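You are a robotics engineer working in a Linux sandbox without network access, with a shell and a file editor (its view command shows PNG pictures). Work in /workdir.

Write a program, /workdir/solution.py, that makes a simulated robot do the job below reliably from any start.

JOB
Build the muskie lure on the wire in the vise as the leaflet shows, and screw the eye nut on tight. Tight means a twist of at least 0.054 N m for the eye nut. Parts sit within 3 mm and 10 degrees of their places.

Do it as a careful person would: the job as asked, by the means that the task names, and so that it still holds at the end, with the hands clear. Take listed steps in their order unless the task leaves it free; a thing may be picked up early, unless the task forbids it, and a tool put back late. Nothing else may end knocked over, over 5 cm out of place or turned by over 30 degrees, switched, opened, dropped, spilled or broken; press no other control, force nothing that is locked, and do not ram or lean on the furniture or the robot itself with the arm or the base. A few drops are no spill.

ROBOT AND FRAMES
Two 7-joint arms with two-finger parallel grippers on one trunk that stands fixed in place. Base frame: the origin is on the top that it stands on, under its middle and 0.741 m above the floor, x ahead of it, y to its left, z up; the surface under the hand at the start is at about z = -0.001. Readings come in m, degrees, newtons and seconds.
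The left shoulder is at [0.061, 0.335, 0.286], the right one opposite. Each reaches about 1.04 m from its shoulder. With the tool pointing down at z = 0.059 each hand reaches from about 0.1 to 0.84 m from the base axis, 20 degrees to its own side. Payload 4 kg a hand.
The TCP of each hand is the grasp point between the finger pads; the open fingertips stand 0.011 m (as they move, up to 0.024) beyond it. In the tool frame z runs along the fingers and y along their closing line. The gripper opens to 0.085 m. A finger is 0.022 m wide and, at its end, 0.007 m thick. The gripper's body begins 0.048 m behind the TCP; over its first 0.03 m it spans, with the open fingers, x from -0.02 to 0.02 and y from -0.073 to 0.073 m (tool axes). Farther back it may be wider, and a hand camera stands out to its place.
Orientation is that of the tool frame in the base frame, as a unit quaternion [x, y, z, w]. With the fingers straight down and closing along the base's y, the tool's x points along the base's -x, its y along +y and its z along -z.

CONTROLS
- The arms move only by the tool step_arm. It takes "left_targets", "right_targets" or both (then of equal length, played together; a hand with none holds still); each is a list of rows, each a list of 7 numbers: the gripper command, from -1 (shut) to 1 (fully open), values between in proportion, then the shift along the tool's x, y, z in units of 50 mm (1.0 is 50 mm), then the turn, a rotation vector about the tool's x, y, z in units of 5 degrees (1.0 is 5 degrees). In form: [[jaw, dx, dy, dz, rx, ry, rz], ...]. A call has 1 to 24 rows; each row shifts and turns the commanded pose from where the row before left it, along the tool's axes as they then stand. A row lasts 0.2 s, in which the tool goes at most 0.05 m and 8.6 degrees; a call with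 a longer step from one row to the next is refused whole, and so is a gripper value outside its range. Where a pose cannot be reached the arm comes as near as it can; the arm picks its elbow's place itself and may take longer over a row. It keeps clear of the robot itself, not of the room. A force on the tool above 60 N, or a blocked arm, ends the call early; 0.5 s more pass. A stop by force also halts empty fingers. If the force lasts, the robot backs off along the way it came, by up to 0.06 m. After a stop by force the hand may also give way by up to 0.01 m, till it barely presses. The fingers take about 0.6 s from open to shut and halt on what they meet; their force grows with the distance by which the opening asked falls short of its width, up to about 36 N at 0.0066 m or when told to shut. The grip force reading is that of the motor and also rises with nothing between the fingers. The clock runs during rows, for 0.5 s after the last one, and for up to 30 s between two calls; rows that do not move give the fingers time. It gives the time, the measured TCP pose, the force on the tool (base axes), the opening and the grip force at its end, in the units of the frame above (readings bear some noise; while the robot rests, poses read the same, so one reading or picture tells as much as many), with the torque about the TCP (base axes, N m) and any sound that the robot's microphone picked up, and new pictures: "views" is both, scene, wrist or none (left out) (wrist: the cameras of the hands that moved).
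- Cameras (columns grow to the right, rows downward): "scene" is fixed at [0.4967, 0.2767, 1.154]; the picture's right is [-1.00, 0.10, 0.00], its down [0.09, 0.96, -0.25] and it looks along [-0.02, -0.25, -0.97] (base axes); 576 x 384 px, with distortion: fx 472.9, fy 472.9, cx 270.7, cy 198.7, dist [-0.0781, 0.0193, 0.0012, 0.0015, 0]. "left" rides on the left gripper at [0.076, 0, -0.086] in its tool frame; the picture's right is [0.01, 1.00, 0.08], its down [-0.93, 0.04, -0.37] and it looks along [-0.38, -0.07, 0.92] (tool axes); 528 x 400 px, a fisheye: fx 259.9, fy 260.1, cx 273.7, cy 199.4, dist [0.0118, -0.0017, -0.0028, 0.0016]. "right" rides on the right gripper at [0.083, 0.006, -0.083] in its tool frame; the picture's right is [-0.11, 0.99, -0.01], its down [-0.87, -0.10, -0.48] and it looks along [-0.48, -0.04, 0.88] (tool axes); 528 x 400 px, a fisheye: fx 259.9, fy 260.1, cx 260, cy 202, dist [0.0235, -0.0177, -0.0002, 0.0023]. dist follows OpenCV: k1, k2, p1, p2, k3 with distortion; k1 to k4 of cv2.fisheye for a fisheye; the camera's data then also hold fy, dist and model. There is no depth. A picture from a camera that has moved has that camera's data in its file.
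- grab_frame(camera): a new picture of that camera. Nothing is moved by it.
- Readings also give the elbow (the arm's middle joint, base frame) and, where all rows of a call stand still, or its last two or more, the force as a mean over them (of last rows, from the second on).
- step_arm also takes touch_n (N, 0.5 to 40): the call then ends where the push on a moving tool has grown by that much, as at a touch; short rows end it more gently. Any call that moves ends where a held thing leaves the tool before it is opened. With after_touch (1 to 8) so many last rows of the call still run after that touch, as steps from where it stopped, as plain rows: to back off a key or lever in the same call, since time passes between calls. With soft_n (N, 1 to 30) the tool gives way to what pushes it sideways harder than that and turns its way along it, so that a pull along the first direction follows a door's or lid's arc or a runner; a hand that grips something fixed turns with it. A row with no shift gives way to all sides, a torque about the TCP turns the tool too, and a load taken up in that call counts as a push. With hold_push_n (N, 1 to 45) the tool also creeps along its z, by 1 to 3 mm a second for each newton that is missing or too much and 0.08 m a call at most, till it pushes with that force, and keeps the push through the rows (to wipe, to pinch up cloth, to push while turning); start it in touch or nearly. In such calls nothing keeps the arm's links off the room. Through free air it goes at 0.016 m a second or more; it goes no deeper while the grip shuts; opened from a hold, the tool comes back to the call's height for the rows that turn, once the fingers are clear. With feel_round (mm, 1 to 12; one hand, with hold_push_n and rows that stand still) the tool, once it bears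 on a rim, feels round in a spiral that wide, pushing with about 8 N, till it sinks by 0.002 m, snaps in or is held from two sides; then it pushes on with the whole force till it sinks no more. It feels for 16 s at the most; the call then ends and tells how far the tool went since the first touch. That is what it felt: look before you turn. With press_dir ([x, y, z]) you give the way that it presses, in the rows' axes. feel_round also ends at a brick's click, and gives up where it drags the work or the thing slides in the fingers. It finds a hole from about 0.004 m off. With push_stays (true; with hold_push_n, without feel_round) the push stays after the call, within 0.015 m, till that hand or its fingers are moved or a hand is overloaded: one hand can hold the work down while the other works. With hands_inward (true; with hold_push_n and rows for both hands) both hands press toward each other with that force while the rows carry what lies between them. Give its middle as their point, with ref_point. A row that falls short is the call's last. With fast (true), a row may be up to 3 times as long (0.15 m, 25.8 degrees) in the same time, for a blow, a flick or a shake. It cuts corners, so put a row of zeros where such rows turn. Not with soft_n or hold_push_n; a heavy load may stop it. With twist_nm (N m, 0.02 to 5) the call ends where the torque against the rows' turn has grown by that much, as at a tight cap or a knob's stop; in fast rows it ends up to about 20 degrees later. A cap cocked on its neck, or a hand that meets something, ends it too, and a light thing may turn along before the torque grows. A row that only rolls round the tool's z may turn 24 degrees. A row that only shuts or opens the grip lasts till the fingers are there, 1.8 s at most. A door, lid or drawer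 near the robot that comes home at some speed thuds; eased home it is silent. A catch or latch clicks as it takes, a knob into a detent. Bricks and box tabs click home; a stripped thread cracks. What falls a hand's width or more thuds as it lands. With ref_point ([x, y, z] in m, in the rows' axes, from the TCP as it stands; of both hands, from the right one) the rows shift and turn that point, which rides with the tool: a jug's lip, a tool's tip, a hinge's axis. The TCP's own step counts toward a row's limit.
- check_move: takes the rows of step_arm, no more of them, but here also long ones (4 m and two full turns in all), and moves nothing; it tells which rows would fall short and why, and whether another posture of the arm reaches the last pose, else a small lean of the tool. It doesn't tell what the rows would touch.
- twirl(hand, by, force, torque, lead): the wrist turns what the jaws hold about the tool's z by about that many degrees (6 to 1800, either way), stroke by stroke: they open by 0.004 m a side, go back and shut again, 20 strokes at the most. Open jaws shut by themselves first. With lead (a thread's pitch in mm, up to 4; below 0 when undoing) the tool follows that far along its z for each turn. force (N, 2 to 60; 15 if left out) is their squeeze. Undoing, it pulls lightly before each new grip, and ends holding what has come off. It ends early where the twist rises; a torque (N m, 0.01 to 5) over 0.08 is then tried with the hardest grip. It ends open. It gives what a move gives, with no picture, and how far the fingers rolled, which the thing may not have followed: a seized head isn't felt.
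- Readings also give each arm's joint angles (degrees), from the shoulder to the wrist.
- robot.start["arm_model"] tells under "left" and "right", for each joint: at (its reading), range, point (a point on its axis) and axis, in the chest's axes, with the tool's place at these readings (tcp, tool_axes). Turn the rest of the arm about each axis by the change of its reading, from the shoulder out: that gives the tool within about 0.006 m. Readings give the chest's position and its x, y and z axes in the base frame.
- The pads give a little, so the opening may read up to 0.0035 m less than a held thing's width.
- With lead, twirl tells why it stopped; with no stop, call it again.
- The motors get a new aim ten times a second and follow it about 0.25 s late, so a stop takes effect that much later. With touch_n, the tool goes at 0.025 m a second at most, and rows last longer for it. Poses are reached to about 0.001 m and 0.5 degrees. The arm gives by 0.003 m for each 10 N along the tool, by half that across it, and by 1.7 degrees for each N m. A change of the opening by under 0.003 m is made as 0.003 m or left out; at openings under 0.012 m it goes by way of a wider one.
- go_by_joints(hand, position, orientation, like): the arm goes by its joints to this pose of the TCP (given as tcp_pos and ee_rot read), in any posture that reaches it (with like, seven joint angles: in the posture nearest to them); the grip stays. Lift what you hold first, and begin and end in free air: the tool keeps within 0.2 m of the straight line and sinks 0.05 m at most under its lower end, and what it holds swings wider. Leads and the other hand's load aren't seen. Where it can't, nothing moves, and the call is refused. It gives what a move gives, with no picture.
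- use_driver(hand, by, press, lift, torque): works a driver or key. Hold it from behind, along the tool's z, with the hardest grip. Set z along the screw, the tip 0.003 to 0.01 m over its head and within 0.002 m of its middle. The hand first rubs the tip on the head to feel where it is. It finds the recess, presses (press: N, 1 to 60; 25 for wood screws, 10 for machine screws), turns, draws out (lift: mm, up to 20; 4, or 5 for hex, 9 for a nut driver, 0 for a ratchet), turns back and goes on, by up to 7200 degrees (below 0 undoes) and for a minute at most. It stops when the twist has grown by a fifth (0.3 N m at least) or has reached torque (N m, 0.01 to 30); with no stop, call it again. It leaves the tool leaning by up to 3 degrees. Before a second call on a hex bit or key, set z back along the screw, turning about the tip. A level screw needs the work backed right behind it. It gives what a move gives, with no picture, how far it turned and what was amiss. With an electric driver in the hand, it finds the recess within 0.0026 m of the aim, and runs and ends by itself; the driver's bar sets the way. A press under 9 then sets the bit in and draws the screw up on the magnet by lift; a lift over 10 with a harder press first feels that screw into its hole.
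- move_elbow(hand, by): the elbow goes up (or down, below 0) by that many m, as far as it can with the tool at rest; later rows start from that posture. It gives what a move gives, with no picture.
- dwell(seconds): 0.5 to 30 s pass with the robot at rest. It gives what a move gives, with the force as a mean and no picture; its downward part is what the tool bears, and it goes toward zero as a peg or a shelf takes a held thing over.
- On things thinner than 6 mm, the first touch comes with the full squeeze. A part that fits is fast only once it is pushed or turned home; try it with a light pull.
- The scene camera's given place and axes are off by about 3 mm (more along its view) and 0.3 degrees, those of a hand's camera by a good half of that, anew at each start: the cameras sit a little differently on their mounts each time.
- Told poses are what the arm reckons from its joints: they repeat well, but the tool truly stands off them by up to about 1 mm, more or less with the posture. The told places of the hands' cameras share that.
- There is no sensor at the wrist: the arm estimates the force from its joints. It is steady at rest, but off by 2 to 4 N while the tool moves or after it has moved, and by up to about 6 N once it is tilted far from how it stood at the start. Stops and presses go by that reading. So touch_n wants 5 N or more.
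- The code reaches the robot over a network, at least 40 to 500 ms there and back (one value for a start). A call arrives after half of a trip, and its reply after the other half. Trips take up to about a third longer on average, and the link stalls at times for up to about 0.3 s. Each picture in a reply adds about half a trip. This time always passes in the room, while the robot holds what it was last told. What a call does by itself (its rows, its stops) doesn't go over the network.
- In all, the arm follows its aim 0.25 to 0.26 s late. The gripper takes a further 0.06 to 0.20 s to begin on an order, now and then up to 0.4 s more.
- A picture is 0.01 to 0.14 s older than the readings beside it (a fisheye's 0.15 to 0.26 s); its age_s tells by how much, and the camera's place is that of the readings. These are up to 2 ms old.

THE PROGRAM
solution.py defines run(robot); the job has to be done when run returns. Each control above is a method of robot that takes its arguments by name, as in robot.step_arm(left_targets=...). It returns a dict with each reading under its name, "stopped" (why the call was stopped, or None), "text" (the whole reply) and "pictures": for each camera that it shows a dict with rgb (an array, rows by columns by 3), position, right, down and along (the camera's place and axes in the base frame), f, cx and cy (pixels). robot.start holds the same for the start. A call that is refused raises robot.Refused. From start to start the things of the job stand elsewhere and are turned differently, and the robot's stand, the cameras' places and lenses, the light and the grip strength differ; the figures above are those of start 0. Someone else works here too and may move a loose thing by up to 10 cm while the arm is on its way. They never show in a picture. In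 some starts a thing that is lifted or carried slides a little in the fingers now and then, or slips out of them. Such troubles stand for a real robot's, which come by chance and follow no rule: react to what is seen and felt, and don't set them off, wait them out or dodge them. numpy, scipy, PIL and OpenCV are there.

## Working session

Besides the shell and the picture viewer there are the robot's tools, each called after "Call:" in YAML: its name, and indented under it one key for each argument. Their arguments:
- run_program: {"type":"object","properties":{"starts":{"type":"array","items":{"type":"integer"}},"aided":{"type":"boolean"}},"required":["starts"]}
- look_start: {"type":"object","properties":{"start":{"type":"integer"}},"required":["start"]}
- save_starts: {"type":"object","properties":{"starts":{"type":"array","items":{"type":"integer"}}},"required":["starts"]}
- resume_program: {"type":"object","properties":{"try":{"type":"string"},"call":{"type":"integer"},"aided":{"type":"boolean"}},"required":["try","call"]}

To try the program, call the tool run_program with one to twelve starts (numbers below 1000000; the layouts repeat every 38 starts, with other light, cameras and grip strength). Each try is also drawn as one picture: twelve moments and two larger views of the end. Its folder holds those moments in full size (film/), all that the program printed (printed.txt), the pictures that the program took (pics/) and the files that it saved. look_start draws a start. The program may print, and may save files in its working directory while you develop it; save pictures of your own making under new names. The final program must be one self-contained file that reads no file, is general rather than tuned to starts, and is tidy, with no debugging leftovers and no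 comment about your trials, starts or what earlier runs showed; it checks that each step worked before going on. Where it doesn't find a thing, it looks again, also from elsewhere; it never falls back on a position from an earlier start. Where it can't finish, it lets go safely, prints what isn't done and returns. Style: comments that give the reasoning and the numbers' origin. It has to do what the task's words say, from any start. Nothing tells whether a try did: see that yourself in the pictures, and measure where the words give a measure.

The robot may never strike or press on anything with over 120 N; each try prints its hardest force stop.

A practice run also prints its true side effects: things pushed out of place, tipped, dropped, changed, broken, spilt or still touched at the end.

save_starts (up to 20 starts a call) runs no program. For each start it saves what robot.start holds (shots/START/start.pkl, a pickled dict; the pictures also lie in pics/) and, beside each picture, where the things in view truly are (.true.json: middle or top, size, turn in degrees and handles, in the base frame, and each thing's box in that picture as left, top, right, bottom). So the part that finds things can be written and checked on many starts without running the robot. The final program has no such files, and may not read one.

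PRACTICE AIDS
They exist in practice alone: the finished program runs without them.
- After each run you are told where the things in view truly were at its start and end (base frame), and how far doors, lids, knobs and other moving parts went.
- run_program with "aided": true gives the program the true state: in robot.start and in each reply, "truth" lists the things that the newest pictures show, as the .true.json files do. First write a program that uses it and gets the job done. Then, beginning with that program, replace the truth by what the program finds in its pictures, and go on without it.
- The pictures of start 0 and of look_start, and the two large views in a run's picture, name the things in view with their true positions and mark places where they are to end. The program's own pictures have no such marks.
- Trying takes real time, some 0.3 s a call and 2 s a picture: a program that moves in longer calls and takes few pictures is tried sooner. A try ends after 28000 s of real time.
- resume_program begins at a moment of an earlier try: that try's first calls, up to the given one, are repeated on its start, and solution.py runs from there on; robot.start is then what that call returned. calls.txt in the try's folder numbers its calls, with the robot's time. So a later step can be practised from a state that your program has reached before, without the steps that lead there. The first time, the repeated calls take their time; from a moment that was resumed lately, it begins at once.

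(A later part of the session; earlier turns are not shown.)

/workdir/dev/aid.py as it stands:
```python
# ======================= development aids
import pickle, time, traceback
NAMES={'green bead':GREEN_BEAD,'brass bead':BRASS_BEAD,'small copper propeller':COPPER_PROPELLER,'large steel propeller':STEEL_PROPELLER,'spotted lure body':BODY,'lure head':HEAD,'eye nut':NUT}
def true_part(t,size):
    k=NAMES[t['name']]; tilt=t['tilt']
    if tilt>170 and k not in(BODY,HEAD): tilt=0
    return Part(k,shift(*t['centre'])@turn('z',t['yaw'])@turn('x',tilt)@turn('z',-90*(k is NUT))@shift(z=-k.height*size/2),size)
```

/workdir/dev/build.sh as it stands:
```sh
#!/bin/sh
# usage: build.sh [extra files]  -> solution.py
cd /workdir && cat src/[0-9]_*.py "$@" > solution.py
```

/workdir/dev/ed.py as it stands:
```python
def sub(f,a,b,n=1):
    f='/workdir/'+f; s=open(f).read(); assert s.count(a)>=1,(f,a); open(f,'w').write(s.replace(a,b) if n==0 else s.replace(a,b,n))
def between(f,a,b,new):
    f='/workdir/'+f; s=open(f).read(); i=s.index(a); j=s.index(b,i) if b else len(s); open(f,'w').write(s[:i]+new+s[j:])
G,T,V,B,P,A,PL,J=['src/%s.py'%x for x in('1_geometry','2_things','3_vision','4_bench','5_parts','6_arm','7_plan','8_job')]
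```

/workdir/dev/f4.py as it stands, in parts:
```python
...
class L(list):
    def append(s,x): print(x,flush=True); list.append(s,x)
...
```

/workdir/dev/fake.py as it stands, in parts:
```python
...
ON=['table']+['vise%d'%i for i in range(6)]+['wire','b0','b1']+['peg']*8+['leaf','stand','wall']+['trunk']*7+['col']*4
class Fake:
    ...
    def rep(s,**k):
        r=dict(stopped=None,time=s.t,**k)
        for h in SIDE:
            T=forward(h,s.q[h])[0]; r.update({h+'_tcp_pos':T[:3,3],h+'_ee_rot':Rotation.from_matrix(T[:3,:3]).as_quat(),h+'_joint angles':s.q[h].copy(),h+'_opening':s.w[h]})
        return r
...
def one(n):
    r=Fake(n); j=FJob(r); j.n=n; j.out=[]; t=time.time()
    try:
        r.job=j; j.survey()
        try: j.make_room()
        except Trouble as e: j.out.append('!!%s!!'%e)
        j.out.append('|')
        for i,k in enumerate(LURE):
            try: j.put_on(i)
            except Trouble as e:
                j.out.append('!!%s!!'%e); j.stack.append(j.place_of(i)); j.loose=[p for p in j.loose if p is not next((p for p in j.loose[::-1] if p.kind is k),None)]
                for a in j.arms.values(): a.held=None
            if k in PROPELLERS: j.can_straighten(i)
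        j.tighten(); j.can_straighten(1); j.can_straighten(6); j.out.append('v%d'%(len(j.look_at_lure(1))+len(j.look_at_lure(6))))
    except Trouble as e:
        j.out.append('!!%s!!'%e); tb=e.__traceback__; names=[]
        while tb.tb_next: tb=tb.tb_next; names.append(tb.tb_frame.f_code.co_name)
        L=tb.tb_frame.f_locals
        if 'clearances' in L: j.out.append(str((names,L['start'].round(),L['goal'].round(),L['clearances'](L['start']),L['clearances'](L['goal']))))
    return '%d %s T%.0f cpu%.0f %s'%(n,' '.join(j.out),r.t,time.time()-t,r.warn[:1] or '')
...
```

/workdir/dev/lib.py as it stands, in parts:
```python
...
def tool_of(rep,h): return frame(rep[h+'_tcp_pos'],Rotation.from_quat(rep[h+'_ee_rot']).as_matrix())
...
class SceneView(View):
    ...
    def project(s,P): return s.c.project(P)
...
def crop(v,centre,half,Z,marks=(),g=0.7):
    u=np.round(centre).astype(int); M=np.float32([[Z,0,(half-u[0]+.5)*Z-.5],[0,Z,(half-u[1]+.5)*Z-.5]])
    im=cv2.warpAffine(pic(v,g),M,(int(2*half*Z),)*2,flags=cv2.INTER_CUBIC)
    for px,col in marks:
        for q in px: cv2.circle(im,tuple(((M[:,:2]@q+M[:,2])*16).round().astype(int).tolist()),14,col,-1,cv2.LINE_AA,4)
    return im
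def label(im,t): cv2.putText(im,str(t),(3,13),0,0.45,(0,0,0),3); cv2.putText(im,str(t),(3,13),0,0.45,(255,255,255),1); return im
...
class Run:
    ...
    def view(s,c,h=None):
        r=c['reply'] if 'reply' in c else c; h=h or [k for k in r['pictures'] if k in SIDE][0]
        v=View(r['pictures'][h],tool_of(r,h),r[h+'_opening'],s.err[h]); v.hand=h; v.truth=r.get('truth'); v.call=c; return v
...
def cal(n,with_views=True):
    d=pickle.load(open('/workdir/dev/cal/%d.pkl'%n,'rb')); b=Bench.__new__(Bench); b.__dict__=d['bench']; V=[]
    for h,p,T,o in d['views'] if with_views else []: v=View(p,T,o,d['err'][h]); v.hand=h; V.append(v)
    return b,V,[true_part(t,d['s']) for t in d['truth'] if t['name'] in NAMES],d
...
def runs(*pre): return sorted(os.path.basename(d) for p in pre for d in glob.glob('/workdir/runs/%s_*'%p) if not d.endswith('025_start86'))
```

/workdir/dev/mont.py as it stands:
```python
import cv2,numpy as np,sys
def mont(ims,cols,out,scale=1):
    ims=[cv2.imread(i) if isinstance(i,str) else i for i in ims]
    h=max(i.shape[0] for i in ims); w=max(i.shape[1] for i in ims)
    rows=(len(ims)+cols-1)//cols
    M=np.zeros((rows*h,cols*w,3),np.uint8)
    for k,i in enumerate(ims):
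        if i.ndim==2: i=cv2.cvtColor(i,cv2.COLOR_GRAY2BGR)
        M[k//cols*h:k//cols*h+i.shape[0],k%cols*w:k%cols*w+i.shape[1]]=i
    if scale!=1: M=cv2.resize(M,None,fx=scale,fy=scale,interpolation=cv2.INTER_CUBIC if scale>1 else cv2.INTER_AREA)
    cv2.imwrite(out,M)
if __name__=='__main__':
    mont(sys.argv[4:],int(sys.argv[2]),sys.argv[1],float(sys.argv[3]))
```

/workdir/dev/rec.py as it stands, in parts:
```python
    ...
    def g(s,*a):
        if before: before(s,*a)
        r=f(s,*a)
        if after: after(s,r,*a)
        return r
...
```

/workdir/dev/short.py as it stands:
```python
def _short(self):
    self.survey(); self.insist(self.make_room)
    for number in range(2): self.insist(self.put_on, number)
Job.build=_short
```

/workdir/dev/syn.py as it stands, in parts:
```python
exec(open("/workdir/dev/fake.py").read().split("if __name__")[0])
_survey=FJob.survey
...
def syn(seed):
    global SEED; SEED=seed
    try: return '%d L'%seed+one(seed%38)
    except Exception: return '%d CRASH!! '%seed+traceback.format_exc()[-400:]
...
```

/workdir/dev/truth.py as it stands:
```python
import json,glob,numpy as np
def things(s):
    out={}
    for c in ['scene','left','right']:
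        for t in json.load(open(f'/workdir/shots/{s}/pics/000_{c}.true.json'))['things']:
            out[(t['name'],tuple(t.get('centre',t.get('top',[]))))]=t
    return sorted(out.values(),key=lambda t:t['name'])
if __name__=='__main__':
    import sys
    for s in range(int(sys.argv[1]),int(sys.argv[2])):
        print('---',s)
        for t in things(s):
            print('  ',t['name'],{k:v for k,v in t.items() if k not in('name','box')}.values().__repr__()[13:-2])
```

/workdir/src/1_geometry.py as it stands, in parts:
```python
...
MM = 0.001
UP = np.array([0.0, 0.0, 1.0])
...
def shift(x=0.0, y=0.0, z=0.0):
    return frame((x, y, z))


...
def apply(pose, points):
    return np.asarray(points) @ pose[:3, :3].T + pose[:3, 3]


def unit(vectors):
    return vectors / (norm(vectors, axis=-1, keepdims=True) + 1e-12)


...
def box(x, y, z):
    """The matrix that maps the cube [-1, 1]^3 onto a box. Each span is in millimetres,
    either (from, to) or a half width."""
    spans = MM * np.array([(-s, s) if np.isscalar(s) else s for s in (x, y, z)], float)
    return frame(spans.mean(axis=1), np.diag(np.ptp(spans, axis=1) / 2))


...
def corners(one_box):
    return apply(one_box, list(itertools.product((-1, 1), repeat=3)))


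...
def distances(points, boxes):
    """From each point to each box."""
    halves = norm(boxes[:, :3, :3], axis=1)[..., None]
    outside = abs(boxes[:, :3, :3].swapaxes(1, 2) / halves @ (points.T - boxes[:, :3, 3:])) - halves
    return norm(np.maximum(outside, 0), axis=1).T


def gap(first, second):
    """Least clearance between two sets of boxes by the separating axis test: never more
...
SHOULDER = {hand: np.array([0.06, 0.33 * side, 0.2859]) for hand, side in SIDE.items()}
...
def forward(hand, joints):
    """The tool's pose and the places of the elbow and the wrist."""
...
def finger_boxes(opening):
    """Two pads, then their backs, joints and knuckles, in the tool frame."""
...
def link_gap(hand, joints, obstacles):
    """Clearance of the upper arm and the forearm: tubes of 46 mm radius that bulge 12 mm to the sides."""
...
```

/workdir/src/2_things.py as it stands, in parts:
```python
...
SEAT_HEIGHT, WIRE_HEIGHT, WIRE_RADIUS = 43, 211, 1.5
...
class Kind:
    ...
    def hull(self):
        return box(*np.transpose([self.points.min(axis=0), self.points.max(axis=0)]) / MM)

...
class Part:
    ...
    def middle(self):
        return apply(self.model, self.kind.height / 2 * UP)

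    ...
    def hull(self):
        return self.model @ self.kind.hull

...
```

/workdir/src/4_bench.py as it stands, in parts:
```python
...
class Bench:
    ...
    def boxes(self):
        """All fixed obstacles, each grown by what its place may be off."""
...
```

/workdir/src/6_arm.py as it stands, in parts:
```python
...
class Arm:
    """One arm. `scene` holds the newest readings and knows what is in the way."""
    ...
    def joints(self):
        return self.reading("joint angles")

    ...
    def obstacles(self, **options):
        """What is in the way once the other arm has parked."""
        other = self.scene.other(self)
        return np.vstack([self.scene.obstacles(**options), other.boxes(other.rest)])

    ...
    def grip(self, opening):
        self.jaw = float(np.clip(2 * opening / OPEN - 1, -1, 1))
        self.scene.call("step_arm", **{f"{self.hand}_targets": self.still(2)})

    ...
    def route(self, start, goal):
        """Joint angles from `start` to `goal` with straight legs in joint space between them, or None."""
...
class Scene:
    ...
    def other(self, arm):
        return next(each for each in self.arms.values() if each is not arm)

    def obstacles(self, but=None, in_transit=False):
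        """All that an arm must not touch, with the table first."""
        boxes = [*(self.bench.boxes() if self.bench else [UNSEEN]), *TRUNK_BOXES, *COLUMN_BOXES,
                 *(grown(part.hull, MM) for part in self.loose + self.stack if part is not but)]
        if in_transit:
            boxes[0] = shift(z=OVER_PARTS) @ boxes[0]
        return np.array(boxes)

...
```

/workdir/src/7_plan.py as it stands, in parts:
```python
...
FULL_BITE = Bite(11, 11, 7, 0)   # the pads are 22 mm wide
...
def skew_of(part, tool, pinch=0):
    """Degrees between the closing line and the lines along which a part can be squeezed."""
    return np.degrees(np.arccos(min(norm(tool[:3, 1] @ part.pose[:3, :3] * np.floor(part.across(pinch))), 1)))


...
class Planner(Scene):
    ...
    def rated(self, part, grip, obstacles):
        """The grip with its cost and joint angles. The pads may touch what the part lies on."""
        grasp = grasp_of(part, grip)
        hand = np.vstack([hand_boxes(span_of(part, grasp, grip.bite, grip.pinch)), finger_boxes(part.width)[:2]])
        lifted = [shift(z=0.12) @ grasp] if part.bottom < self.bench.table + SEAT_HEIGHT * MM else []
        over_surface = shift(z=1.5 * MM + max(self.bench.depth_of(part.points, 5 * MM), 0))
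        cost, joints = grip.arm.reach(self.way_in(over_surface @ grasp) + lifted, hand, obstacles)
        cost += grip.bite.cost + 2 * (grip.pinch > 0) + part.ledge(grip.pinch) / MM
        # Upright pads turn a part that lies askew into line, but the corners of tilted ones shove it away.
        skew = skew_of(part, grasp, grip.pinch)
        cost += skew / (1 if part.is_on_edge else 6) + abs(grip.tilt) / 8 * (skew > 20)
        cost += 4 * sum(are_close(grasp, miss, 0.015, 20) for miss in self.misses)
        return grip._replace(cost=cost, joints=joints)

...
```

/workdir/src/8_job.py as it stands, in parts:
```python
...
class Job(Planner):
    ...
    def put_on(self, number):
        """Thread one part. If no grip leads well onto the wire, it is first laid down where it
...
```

```bash
cd /workdir/dev && cat > v5.py <<'EOF'
exec(open("/workdir/dev/lib.py").read())
ims=[]
for n in runs('037'):
    R=Run(n); first=True
    for i,c in enumerate(R.calls):
        if c['held'] and not R.calls[i-1]['held'] and 'copper' in list(c['held'].values())[0][0]:
            h=list(c['held'])[0]; g=R.calls[i-1]['reply']; T=tool_of(g,h)
            s=[x for x in R.calls[:i] if x['reply'].get('pictures')][-1]
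            t=[t for t in s['reply']['truth'] if 'copper' in t['name']][0]; p=true_part(t,R.bench.size)
            top=apply(p.model,(0,0,.012)); C=np.vstack([corners(b) for b in T@finger_boxes(g[h+'_opening'])[:2]]); low=C[np.argsort(C[:,2])[:4]].mean(0)
            d=low-top; rad=unit(np.cross(T[:3,1],UP))
            print(n,c['n'],g['time'],'open',g[h+'_opening'],c['reply'][h+'_opening'],R.calls[i+1]['reply'][h+'_opening'],'corner below top %.1f radial %.1f'%(-d[2]*1e3,d@rad*1e3),'skew %.0f'%skew_of(p,T),t['centre'],t['tilt'])
            if first: v=R.view(s); ims.append(label(crop(v,v.project(p.middle),50,3.5),n)); first=False
mont(ims,4,'/workdir/view/a.png')
EOF
python3 v5.py; cat syn1.txt | wc -l; grep '!!' syn1.txt
```

```text
037_start146 66 156.2 open 0.0125 0.0125 0.0125 corner below top 9.1 radial -8.8 skew 40 [0.273, 0.129, 0.009] 27
037_start146 145 277.2 open 0.0125 0.0125 0.0125 corner below top 11.6 radial -0.9 skew 1 [0.424, -0.002, 0.005] 0
037_start156 102 219.2 open 0.0115 0.0115 0.0115 corner below top 6.8 radial -1.1 skew 60 [0.338, -0.16, 0.002] 1
037_start156 223 453.0 open 0.0115 0.0115 0.0115 corner below top 11.2 radial 1.8 skew 1 [0.311, 0.114, 0.002] 0
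037_start158 101 205.7 open 0.0129 0.0129 0.0129 corner below top 8.6 radial -2.5 skew 36 [0.999, -0.071, 0.0] 15
037_start158 147 279.1 open 0.0129 0.0129 0.0129 corner below top 12.4 radial 1.4 skew 1 [0.442, -0.108, -0.001] 0
037_start167 101 209.4 open 0.012 0.012 0.012 corner below top 10.4 radial -0.5 skew 44 [1.02, 0.22, 0.006] 0
037_start167 143 284.7 open 0.012 0.012 0.012 corner below top 12.3 radial -0.8 skew 1 [0.283, -0.008, 0.006] 0
037_start196 98 203.4 open 0.0127 0.0127 0.0127 corner below top 7.4 radial -1.7 skew 45 [0.999, -0.071, 0.0] 9
037_start196 145 280.7 open 0.0127 0.0127 0.0127 corner below top 12.5 radial -1.0 skew 1 [0.443, -0.11, -0.001] 0
037_start44 97 205.6 open 0.0128 0.0128 0.0 corner below top 7.2 radial 0.7 skew 43 [0.999, -0.07, -0.001] 0
037_start44 150 338.1 open 0.0124 0.0124 0.0124 corner below top 3.5 radial 1.3 skew 59 [1.007, -0.07, -0.001] 0
037_start44 188 407.4 open 0.0128 0.0128 0.0128 corner below top 13.2 radial -0.7 skew 0 [0.255, -0.02, -0.001] 0
037_start53 94 201.8 open 0.012 0.012 0.012 corner below top 10.6 radial -0.6 skew 44 [1.019, 0.22, 0.006] 3
037_start53 154 367.1 open 0.0156 0.0156 0.0151 corner below top 8.1 radial -0.0 skew 16 [0.239, -0.054, 0.007] 81
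037_start53 202 458.9 open 0.012 0.012 0.012 corner below top 11.7 radial 0.7 skew 1 [0.284, -0.014, 0.006] 0
037_start53 250 580.7 open 0.012 0.012 0.012 corner below top 11.9 radial -0.9 skew 0 [0.404, 0.324, 0.006] 0
037_start53 294 688.9 open 0.012 0.012 0.012 corner below top 11.9 radial -0.4 skew 0 [0.496, 0.238, 0.006] 180
037_start82 134 335.9 open 0.0129 0.0129 0.0129 corner below top 8.5 radial -1.9 skew 34 [1.0, -0.072, 0.0] 14
037_start82 183 428.7 open 0.0129 0.0129 0.0129 corner below top 13.5 radial -2.5 skew 0 [0.442, -0.108, -0.001] 0
22
4 L4 m27 | gre:L57(4) cop:L-25(3)> cop:L44(5) S-35 bra:R53(4) spo:L44(3) bra:R53(5) red:L25(2) ste:R25k15(6) S0 !!the left arm finds no free way!! S-44 S0 v4 T611 cpu74 
10 L10 m29 | gre:R35(8)f50 cop:L44(6) S53 bra:R44(4) spo:R44(3) bra:R25(3) red:L12(2) !!no arm can take the steel propeller lean0 at [-135 -228    6] base [ 0.63 -0.1 ]!! S0 eye:L35(8) S-44 S0 v4 T537 cpu119 
12 L12 m23 | spo:R-12(1)> !!no arm can take the green bead lean0 at [-158 -157    7] base [ 0.44 -0.09]!! cop:R0(1)> cop:R35(8) S-25 bra:R44(5) spo:R44(3) bra:L25(3) red:R25(2) ste:R25(3) S0 eye:L35(8)^ S-44 S0 v4 T599 cpu138 
13 L13 m34 | gre:L57(4) !!no arm can take the copper propeller lean0 at [-308   86    6] base [0.06 0.03]!! S-44 bra:R44(5) spo:R0(3) bra:L25(2) red:R12(2) ste:R0(4) S0 eye:L44(4) S-44 S0 v4 T530 cpu82 
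```

View /workdir/view/a.png

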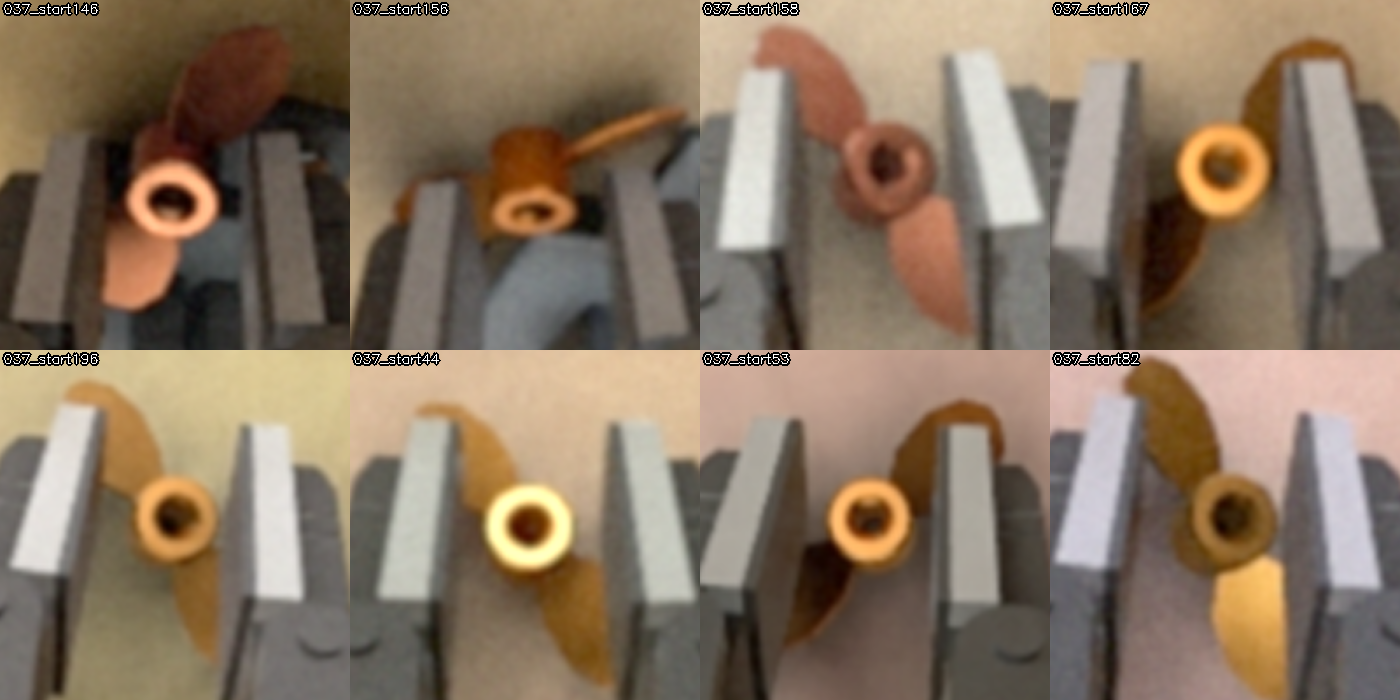

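```bash
cd /workdir/dev
cat > v6.py <<'EOF'
exec(open("/workdir/dev/lib.py").read())
L=[];C=[];N=[]
for n in range(38):
    b,_,P,d=cal(n,False)
    for p in P:
        q=apply(inv(b.leaflet),p.middle)*1e3
        L.append((round(distances(p.middle[None],np.array([b.leaflet@box(207,(0,195),(0,10))]))[0,0]*1e3),n,p.kind.name[:5],q[:2].round().tolist()))
        C.append((round(min(norm((p.middle-S)[:2]) for S in [np.zeros(3),*SHOULDER.values()])*1e3),n,p.kind.name[:5]))
        N.append((round(gap(p.hull[None],np.array([o.hull for o in P if o is not p]))*1e3),n))
print(sorted(L)[:8]); print(sorted(C)[:8]); print(sorted(N)[:20:2])
EOF
python3 v6.py; cat syn1.txt | wc -l; grep '!!' syn1.txt | tail -n +5 | grep -o '^[0-9]* L[0-9]*\|!![^!]*!!' | tr '\n' ' '; grep -o "^[0-9]* L[0-9]*\|\[('.*" syn1.txt | grep -B1 "\[(" | tr '\n' ' '
```

```text
[(35, 25, 'brass', [-216.0, -34.0]), (40, 4, 'brass', [-78.0, -38.0]), (45, 2, 'brass', [-200.0, -44.0]), (50, 4, 'eye n', [-216.0, -46.0]), (59, 29, 'steel', [-21.0, -55.0]), (62, 20, 'steel', [-187.0, -58.0]), (63, 0, 'green', [-164.0, -62.0]), (63, 28, 'steel', [72.0, -64.0])]
[(70, 26, 'brass'), (84, 29, 'brass'), (99, 24, 'brass'), (102, 13, 'coppe'), (112, 17, 'steel'), (120, 26, 'green'), (122, 25, 'green'), (123, 12, 'eye n')]
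[(11, 10), (11, 35), (14, 5), (16, 0), (16, 1), (18, 34), (18, 36), (19, 36), (20, 18), (20, 23)]
22
15 L15 [('short', 'left', ['pick'], array([ 10.,  64.,   1.,  10.,  -0., 115.,   5.]))] -- 17 L17 [('link', 'right', ['stroke'], -4)] 
```

```bash
cd /workdir/dev; ps aux | grep syn.py | head; sleep 240; wc -l syn1.txt
```

```text
agent    12674  0.0  0.0   4320  2644 ?        S    22:31   0:00 grep syn.py
34 syn1.txt
```

```bash
cd /workdir/dev && while pgrep -f "syn.py 0 114" >/dev/null; do sleep 10; done; echo done
```

```text
Still running in the background as job /tmp/bash_jobs.1000/a2f347c07451 (pid 12690).
```

```bash
cd /workdir/dev && cat > rep.py <<'EOF'
import re,sys
L=open(sys.argv[1]).read().splitlines(); print(len(L))
for l in L:
    m=re.findall(r'(?<!S)!![^!]*!!|S!!|\[\(.*',l)
    if m: print(' '.join(l.split()[:2]),re.sub(r'\s+',' ',' '.join(m)))
EOF
python3 rep.py syn1.txt
```

```text
114
4 L4 !!the left arm finds no free way!!
10 L10 !!no arm can take the steel propeller lean0 at [-135 -228 6] base [ 0.63 -0.1 ]!!
12 L12 !!no arm can take the green bead lean0 at [-158 -157 7] base [ 0.44 -0.09]!!
13 L13 !!no arm can take the copper propeller lean0 at [-308 86 6] base [0.06 0.03]!!
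15 L15 [('short', 'left', ['pick'], array([ 10., 64., 1., 10., -0., 115., 5.]))]
17 L17 [('link', 'right', ['stroke'], -4)]
22 L22 !!no arm can take the steel propeller lean0 at [126 238 6] base [0.33 0.3 ]!!
24 L24 !!no arm can take the green bead lean0 at [349 104 7] base [-0.11 0.03]!!
40 L2 [('short', 'right', ['thread'], array([ 69., 47., 0., 60., 16., 114., 22.]))]
48 L10 !!no arm can take the brass bead lean0 at [-161 -160 5] base [ 0.61 -0.17]!!
56 L18 !!no arm can take the copper propeller lean0 at [-296 17 6] base [ 0.06 -0.03]!!
57 L19 !!no arm can take the brass bead lean0 at [56 59 6] base [0.08 0. ]!! !!no arm can take the green bead lean0 at [23 66 7] base [ 0.07 -0.03]!! !!no arm can take the brass bead lean0 at [56 59 6] base [0.08 0. ]!!
59 L21 !!no arm can take the steel propeller lean0 at [-128 -227 6] base [0.47 0.01]!!
66 L28 [('short', 'left', ['pick'], array([ 12., 59., 0., 27., -13., 116., -30.]))]
77 L1 !!no arm can take the steel propeller lean0 at [-109 206 6] base [0.07 0.02]!!
78 L2 [('short', 'right', ['thread'], array([ 69., 47., 0., 60., 16., 114., 22.]))]
80 L4 !!no arm can take the copper propeller lean0 at [254 -89 6] base [ 0.06 -0.04]!!
93 L17 [('link', 'right', ['stroke'], -4)]
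100 L24 !!no arm can take the steel propeller lean0 at [145 176 6] base [-0.01 -0.16]!!
```

```bash
cd /workdir/dev && cat > v7.py <<'EOF'
exec(open("/workdir/dev/lib.py").read())
for n,p in [(10,(-135,-228)),(12,(-158,-157)),(22,(126,238)),(10,(-161,-160)),(21,(-128,-227)),(24,(145,176))]:
    b=cal(n,False)[0]; print(n,(apply(inv(b.leaflet)@b.vise,(*np.array(p)*MM,0))*1e3).round())
C=[]
for n in range(38):
    b,_,P,d=cal(n,False)
    C+=[(round(norm(p.middle[:2])*1e3),n,p.kind.name[:5],p.middle[:2].round(2).tolist()) for p in P]
print(sorted(C)[:6])
EOF
python3 v7.py; cat > v8.py <<'EOF'
exec(open("/workdir/dev/syn.py").read().split("if __name__=='__main__':\n    from multiprocessing import Pool\n    cv2.setNumThreads(1); a=")[0])
_t=Arm.travel
def tr(s,goal):
    try: _t(s,goal)
    except NoWay:
        print([f.name for f in traceback.extract_stack()][-6:],s.hand,s.joints.round(),goal.round(),forward(s.hand,s.joints)[0][:3,3],forward(s.hand,goal)[0][:3,3])
        O=np.vstack([s.scene.obstacles(in_transit=True),s.scene.other(s).boxes(s.scene.other(s).joints)])
        for q in (s.joints,goal):
            H=forward(s.hand,q)[0]@s.outfit; print(sorted((round(gap(H,O[i:i+1])*1e3),ON[i] if i<len(ON) else i-len(O)) for i in range(len(O)))[:4],link_gap(s.hand,q,O[1:]))
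        print(s.route(s.joints,s.rest) is None, s.route(s.rest,goal) is None)
        raise
Arm.travel=tr
print(syn(4))
EOF
python3 v8.py
```

```text
10 [-208.  102.    0.]
12 [-170.   36.    0.]
22 [-149.   28.    0.]
10 [-179.   32.    0.]
21 [-45.  29.   0.]
24 [-146.   40.    0.]
[(70, 26, 'brass', [0.03, 0.06]), (102, 13, 'coppe', [0.09, -0.05]), (112, 17, 'steel', [0.08, 0.07]), (120, 26, 'green', [0.1, -0.06]), (129, 34, 'coppe', [0.13, 0.0]), (130, 19, 'eye n', [0.11, -0.07])]
['one', 'put_on', 'approach', 'approach', 'go', 'tr'] left [20. 12.  0. 40. -0. 95.  0.] [ 138.   68.   39.   58.   17.   85. -115.] [0.5331 0.1567 0.6314] [-0.036  -0.2258  0.141 ]
4 CRASH!! rkdir/dev/v8.py", line 9, in tr
    H=forward(s.hand,q)[0]@s.outfit; print(sorted((round(gap(H,O[i:i+1])*1e3),ON[i] if i<len(ON) else i-len(O)) for i in range(len(O)))[:4],link_gap(s.hand,q,O[1:]))
                                           ~~~~~~^^^^^^^^^^^^^^^^^^^^^^^^^^^^^^^^^^^^^^^^^^^^^^^^^^^^^^^^^^^^^^^^^^^^^^^^^^^^^^^^^^^^^^
TypeError: '<' not supported between instances of 'int' and 'str'
```

```bash
cd /workdir/dev && cat > e.py <<'EOF'
from ed import *
sub(PL,'''        lifted = [shift(z=0.12) @ grasp] if part.bottom < self.bench.table + SEAT_HEIGHT * MM else []
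''','''        lifted = [shift(z=0.12) @ grasp] * (grip.bite is FULL_BITE)   # from a tight corner, it may back out
''')
sub('dev/fake.py',"            try: j.put_on(i)\n","""            try:
                for a in range(7):
                    try: j.put_on(i); break
                    except NoWay: j.out.append('noway')
                else: j.put_on(i)
""")
EOF
python3 e.py; timeout 560 python3 syn.py 4 13 56 57 77 80 | cut -c1-330
```

```text
4 L4 m27 | gre:L57(4) cop:L-25(3)> cop:L44(5) S-35 bra:R53(4) spo:L44(3) bra:R53(5) red:L25(2) ste:R25k15(6) S0 noway eye:L-6k15[p0 -3.5 11](9)> eye:R44k3(6) S-44 S0 v4 T714 cpu84 
13 L13 m34 | gre:L57(4) cop:R61[p1 11 11](22)>^^^^^ cop:L44(6) S-44 bra:R44(5) spo:R0(3) bra:L25(2) red:R12(2) ste:R0(4) S0 eye:L44(4) S-44 S0 v4 T661 cpu45 
56 L18 m13 | gre:R57(4) cop:L61[p1 11 11](23)> cop:R44(7) S-25 bra:L53(5) spo:R-44(4) bra:L25(2) red:R-35(7) ste:R25(3) S0 eye:R0(1)> eye:L44(4) S-44 S0 v4 T730 cpu62 
57 L19 m2 bra:R53[p0 11 3](10)> | spo:L0(1)> !!no arm can take the green bead lean0 at [23 66  7] base [ 0.07 -0.03]!! cop:R0(1)> cop:R35(9)f50 S-25 bra:R44(5) spo:L0(3)f50 bra:L0(4) red:R0(2) ste:L0(5) S0 eye:R-3k15[p1 -3.5 11](9)> eye:R44k3(5) S-44 S0 v4 T777 cpu107 
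77 L1 m2 | gre:R44(6)f50 cop:R44(6) S-25 bra:R53(7) spo:R0(3)f50 bra:R25(3) red:R25(2) ste:R57[p1 11 11](17)> ste:R12(2) S0 eye:R35(4) S-44 S0 v4 T587 cpu46 
80 L4 m34 | gre:R53(4) cop:L44[p1 11 11](19)> cop:R53(6) S-44 bra:R53(5) spo:L12(4) bra:L44(6) red:R25(2) ste:L0(4) S0 eye:L-12(3)> eye:L57(5) S-44 S0 v4 T699 cpu57 
```

```bash
cd /workdir
dev/build.sh dev/aid.py dev/rec.py
```

```text
(no output)
```

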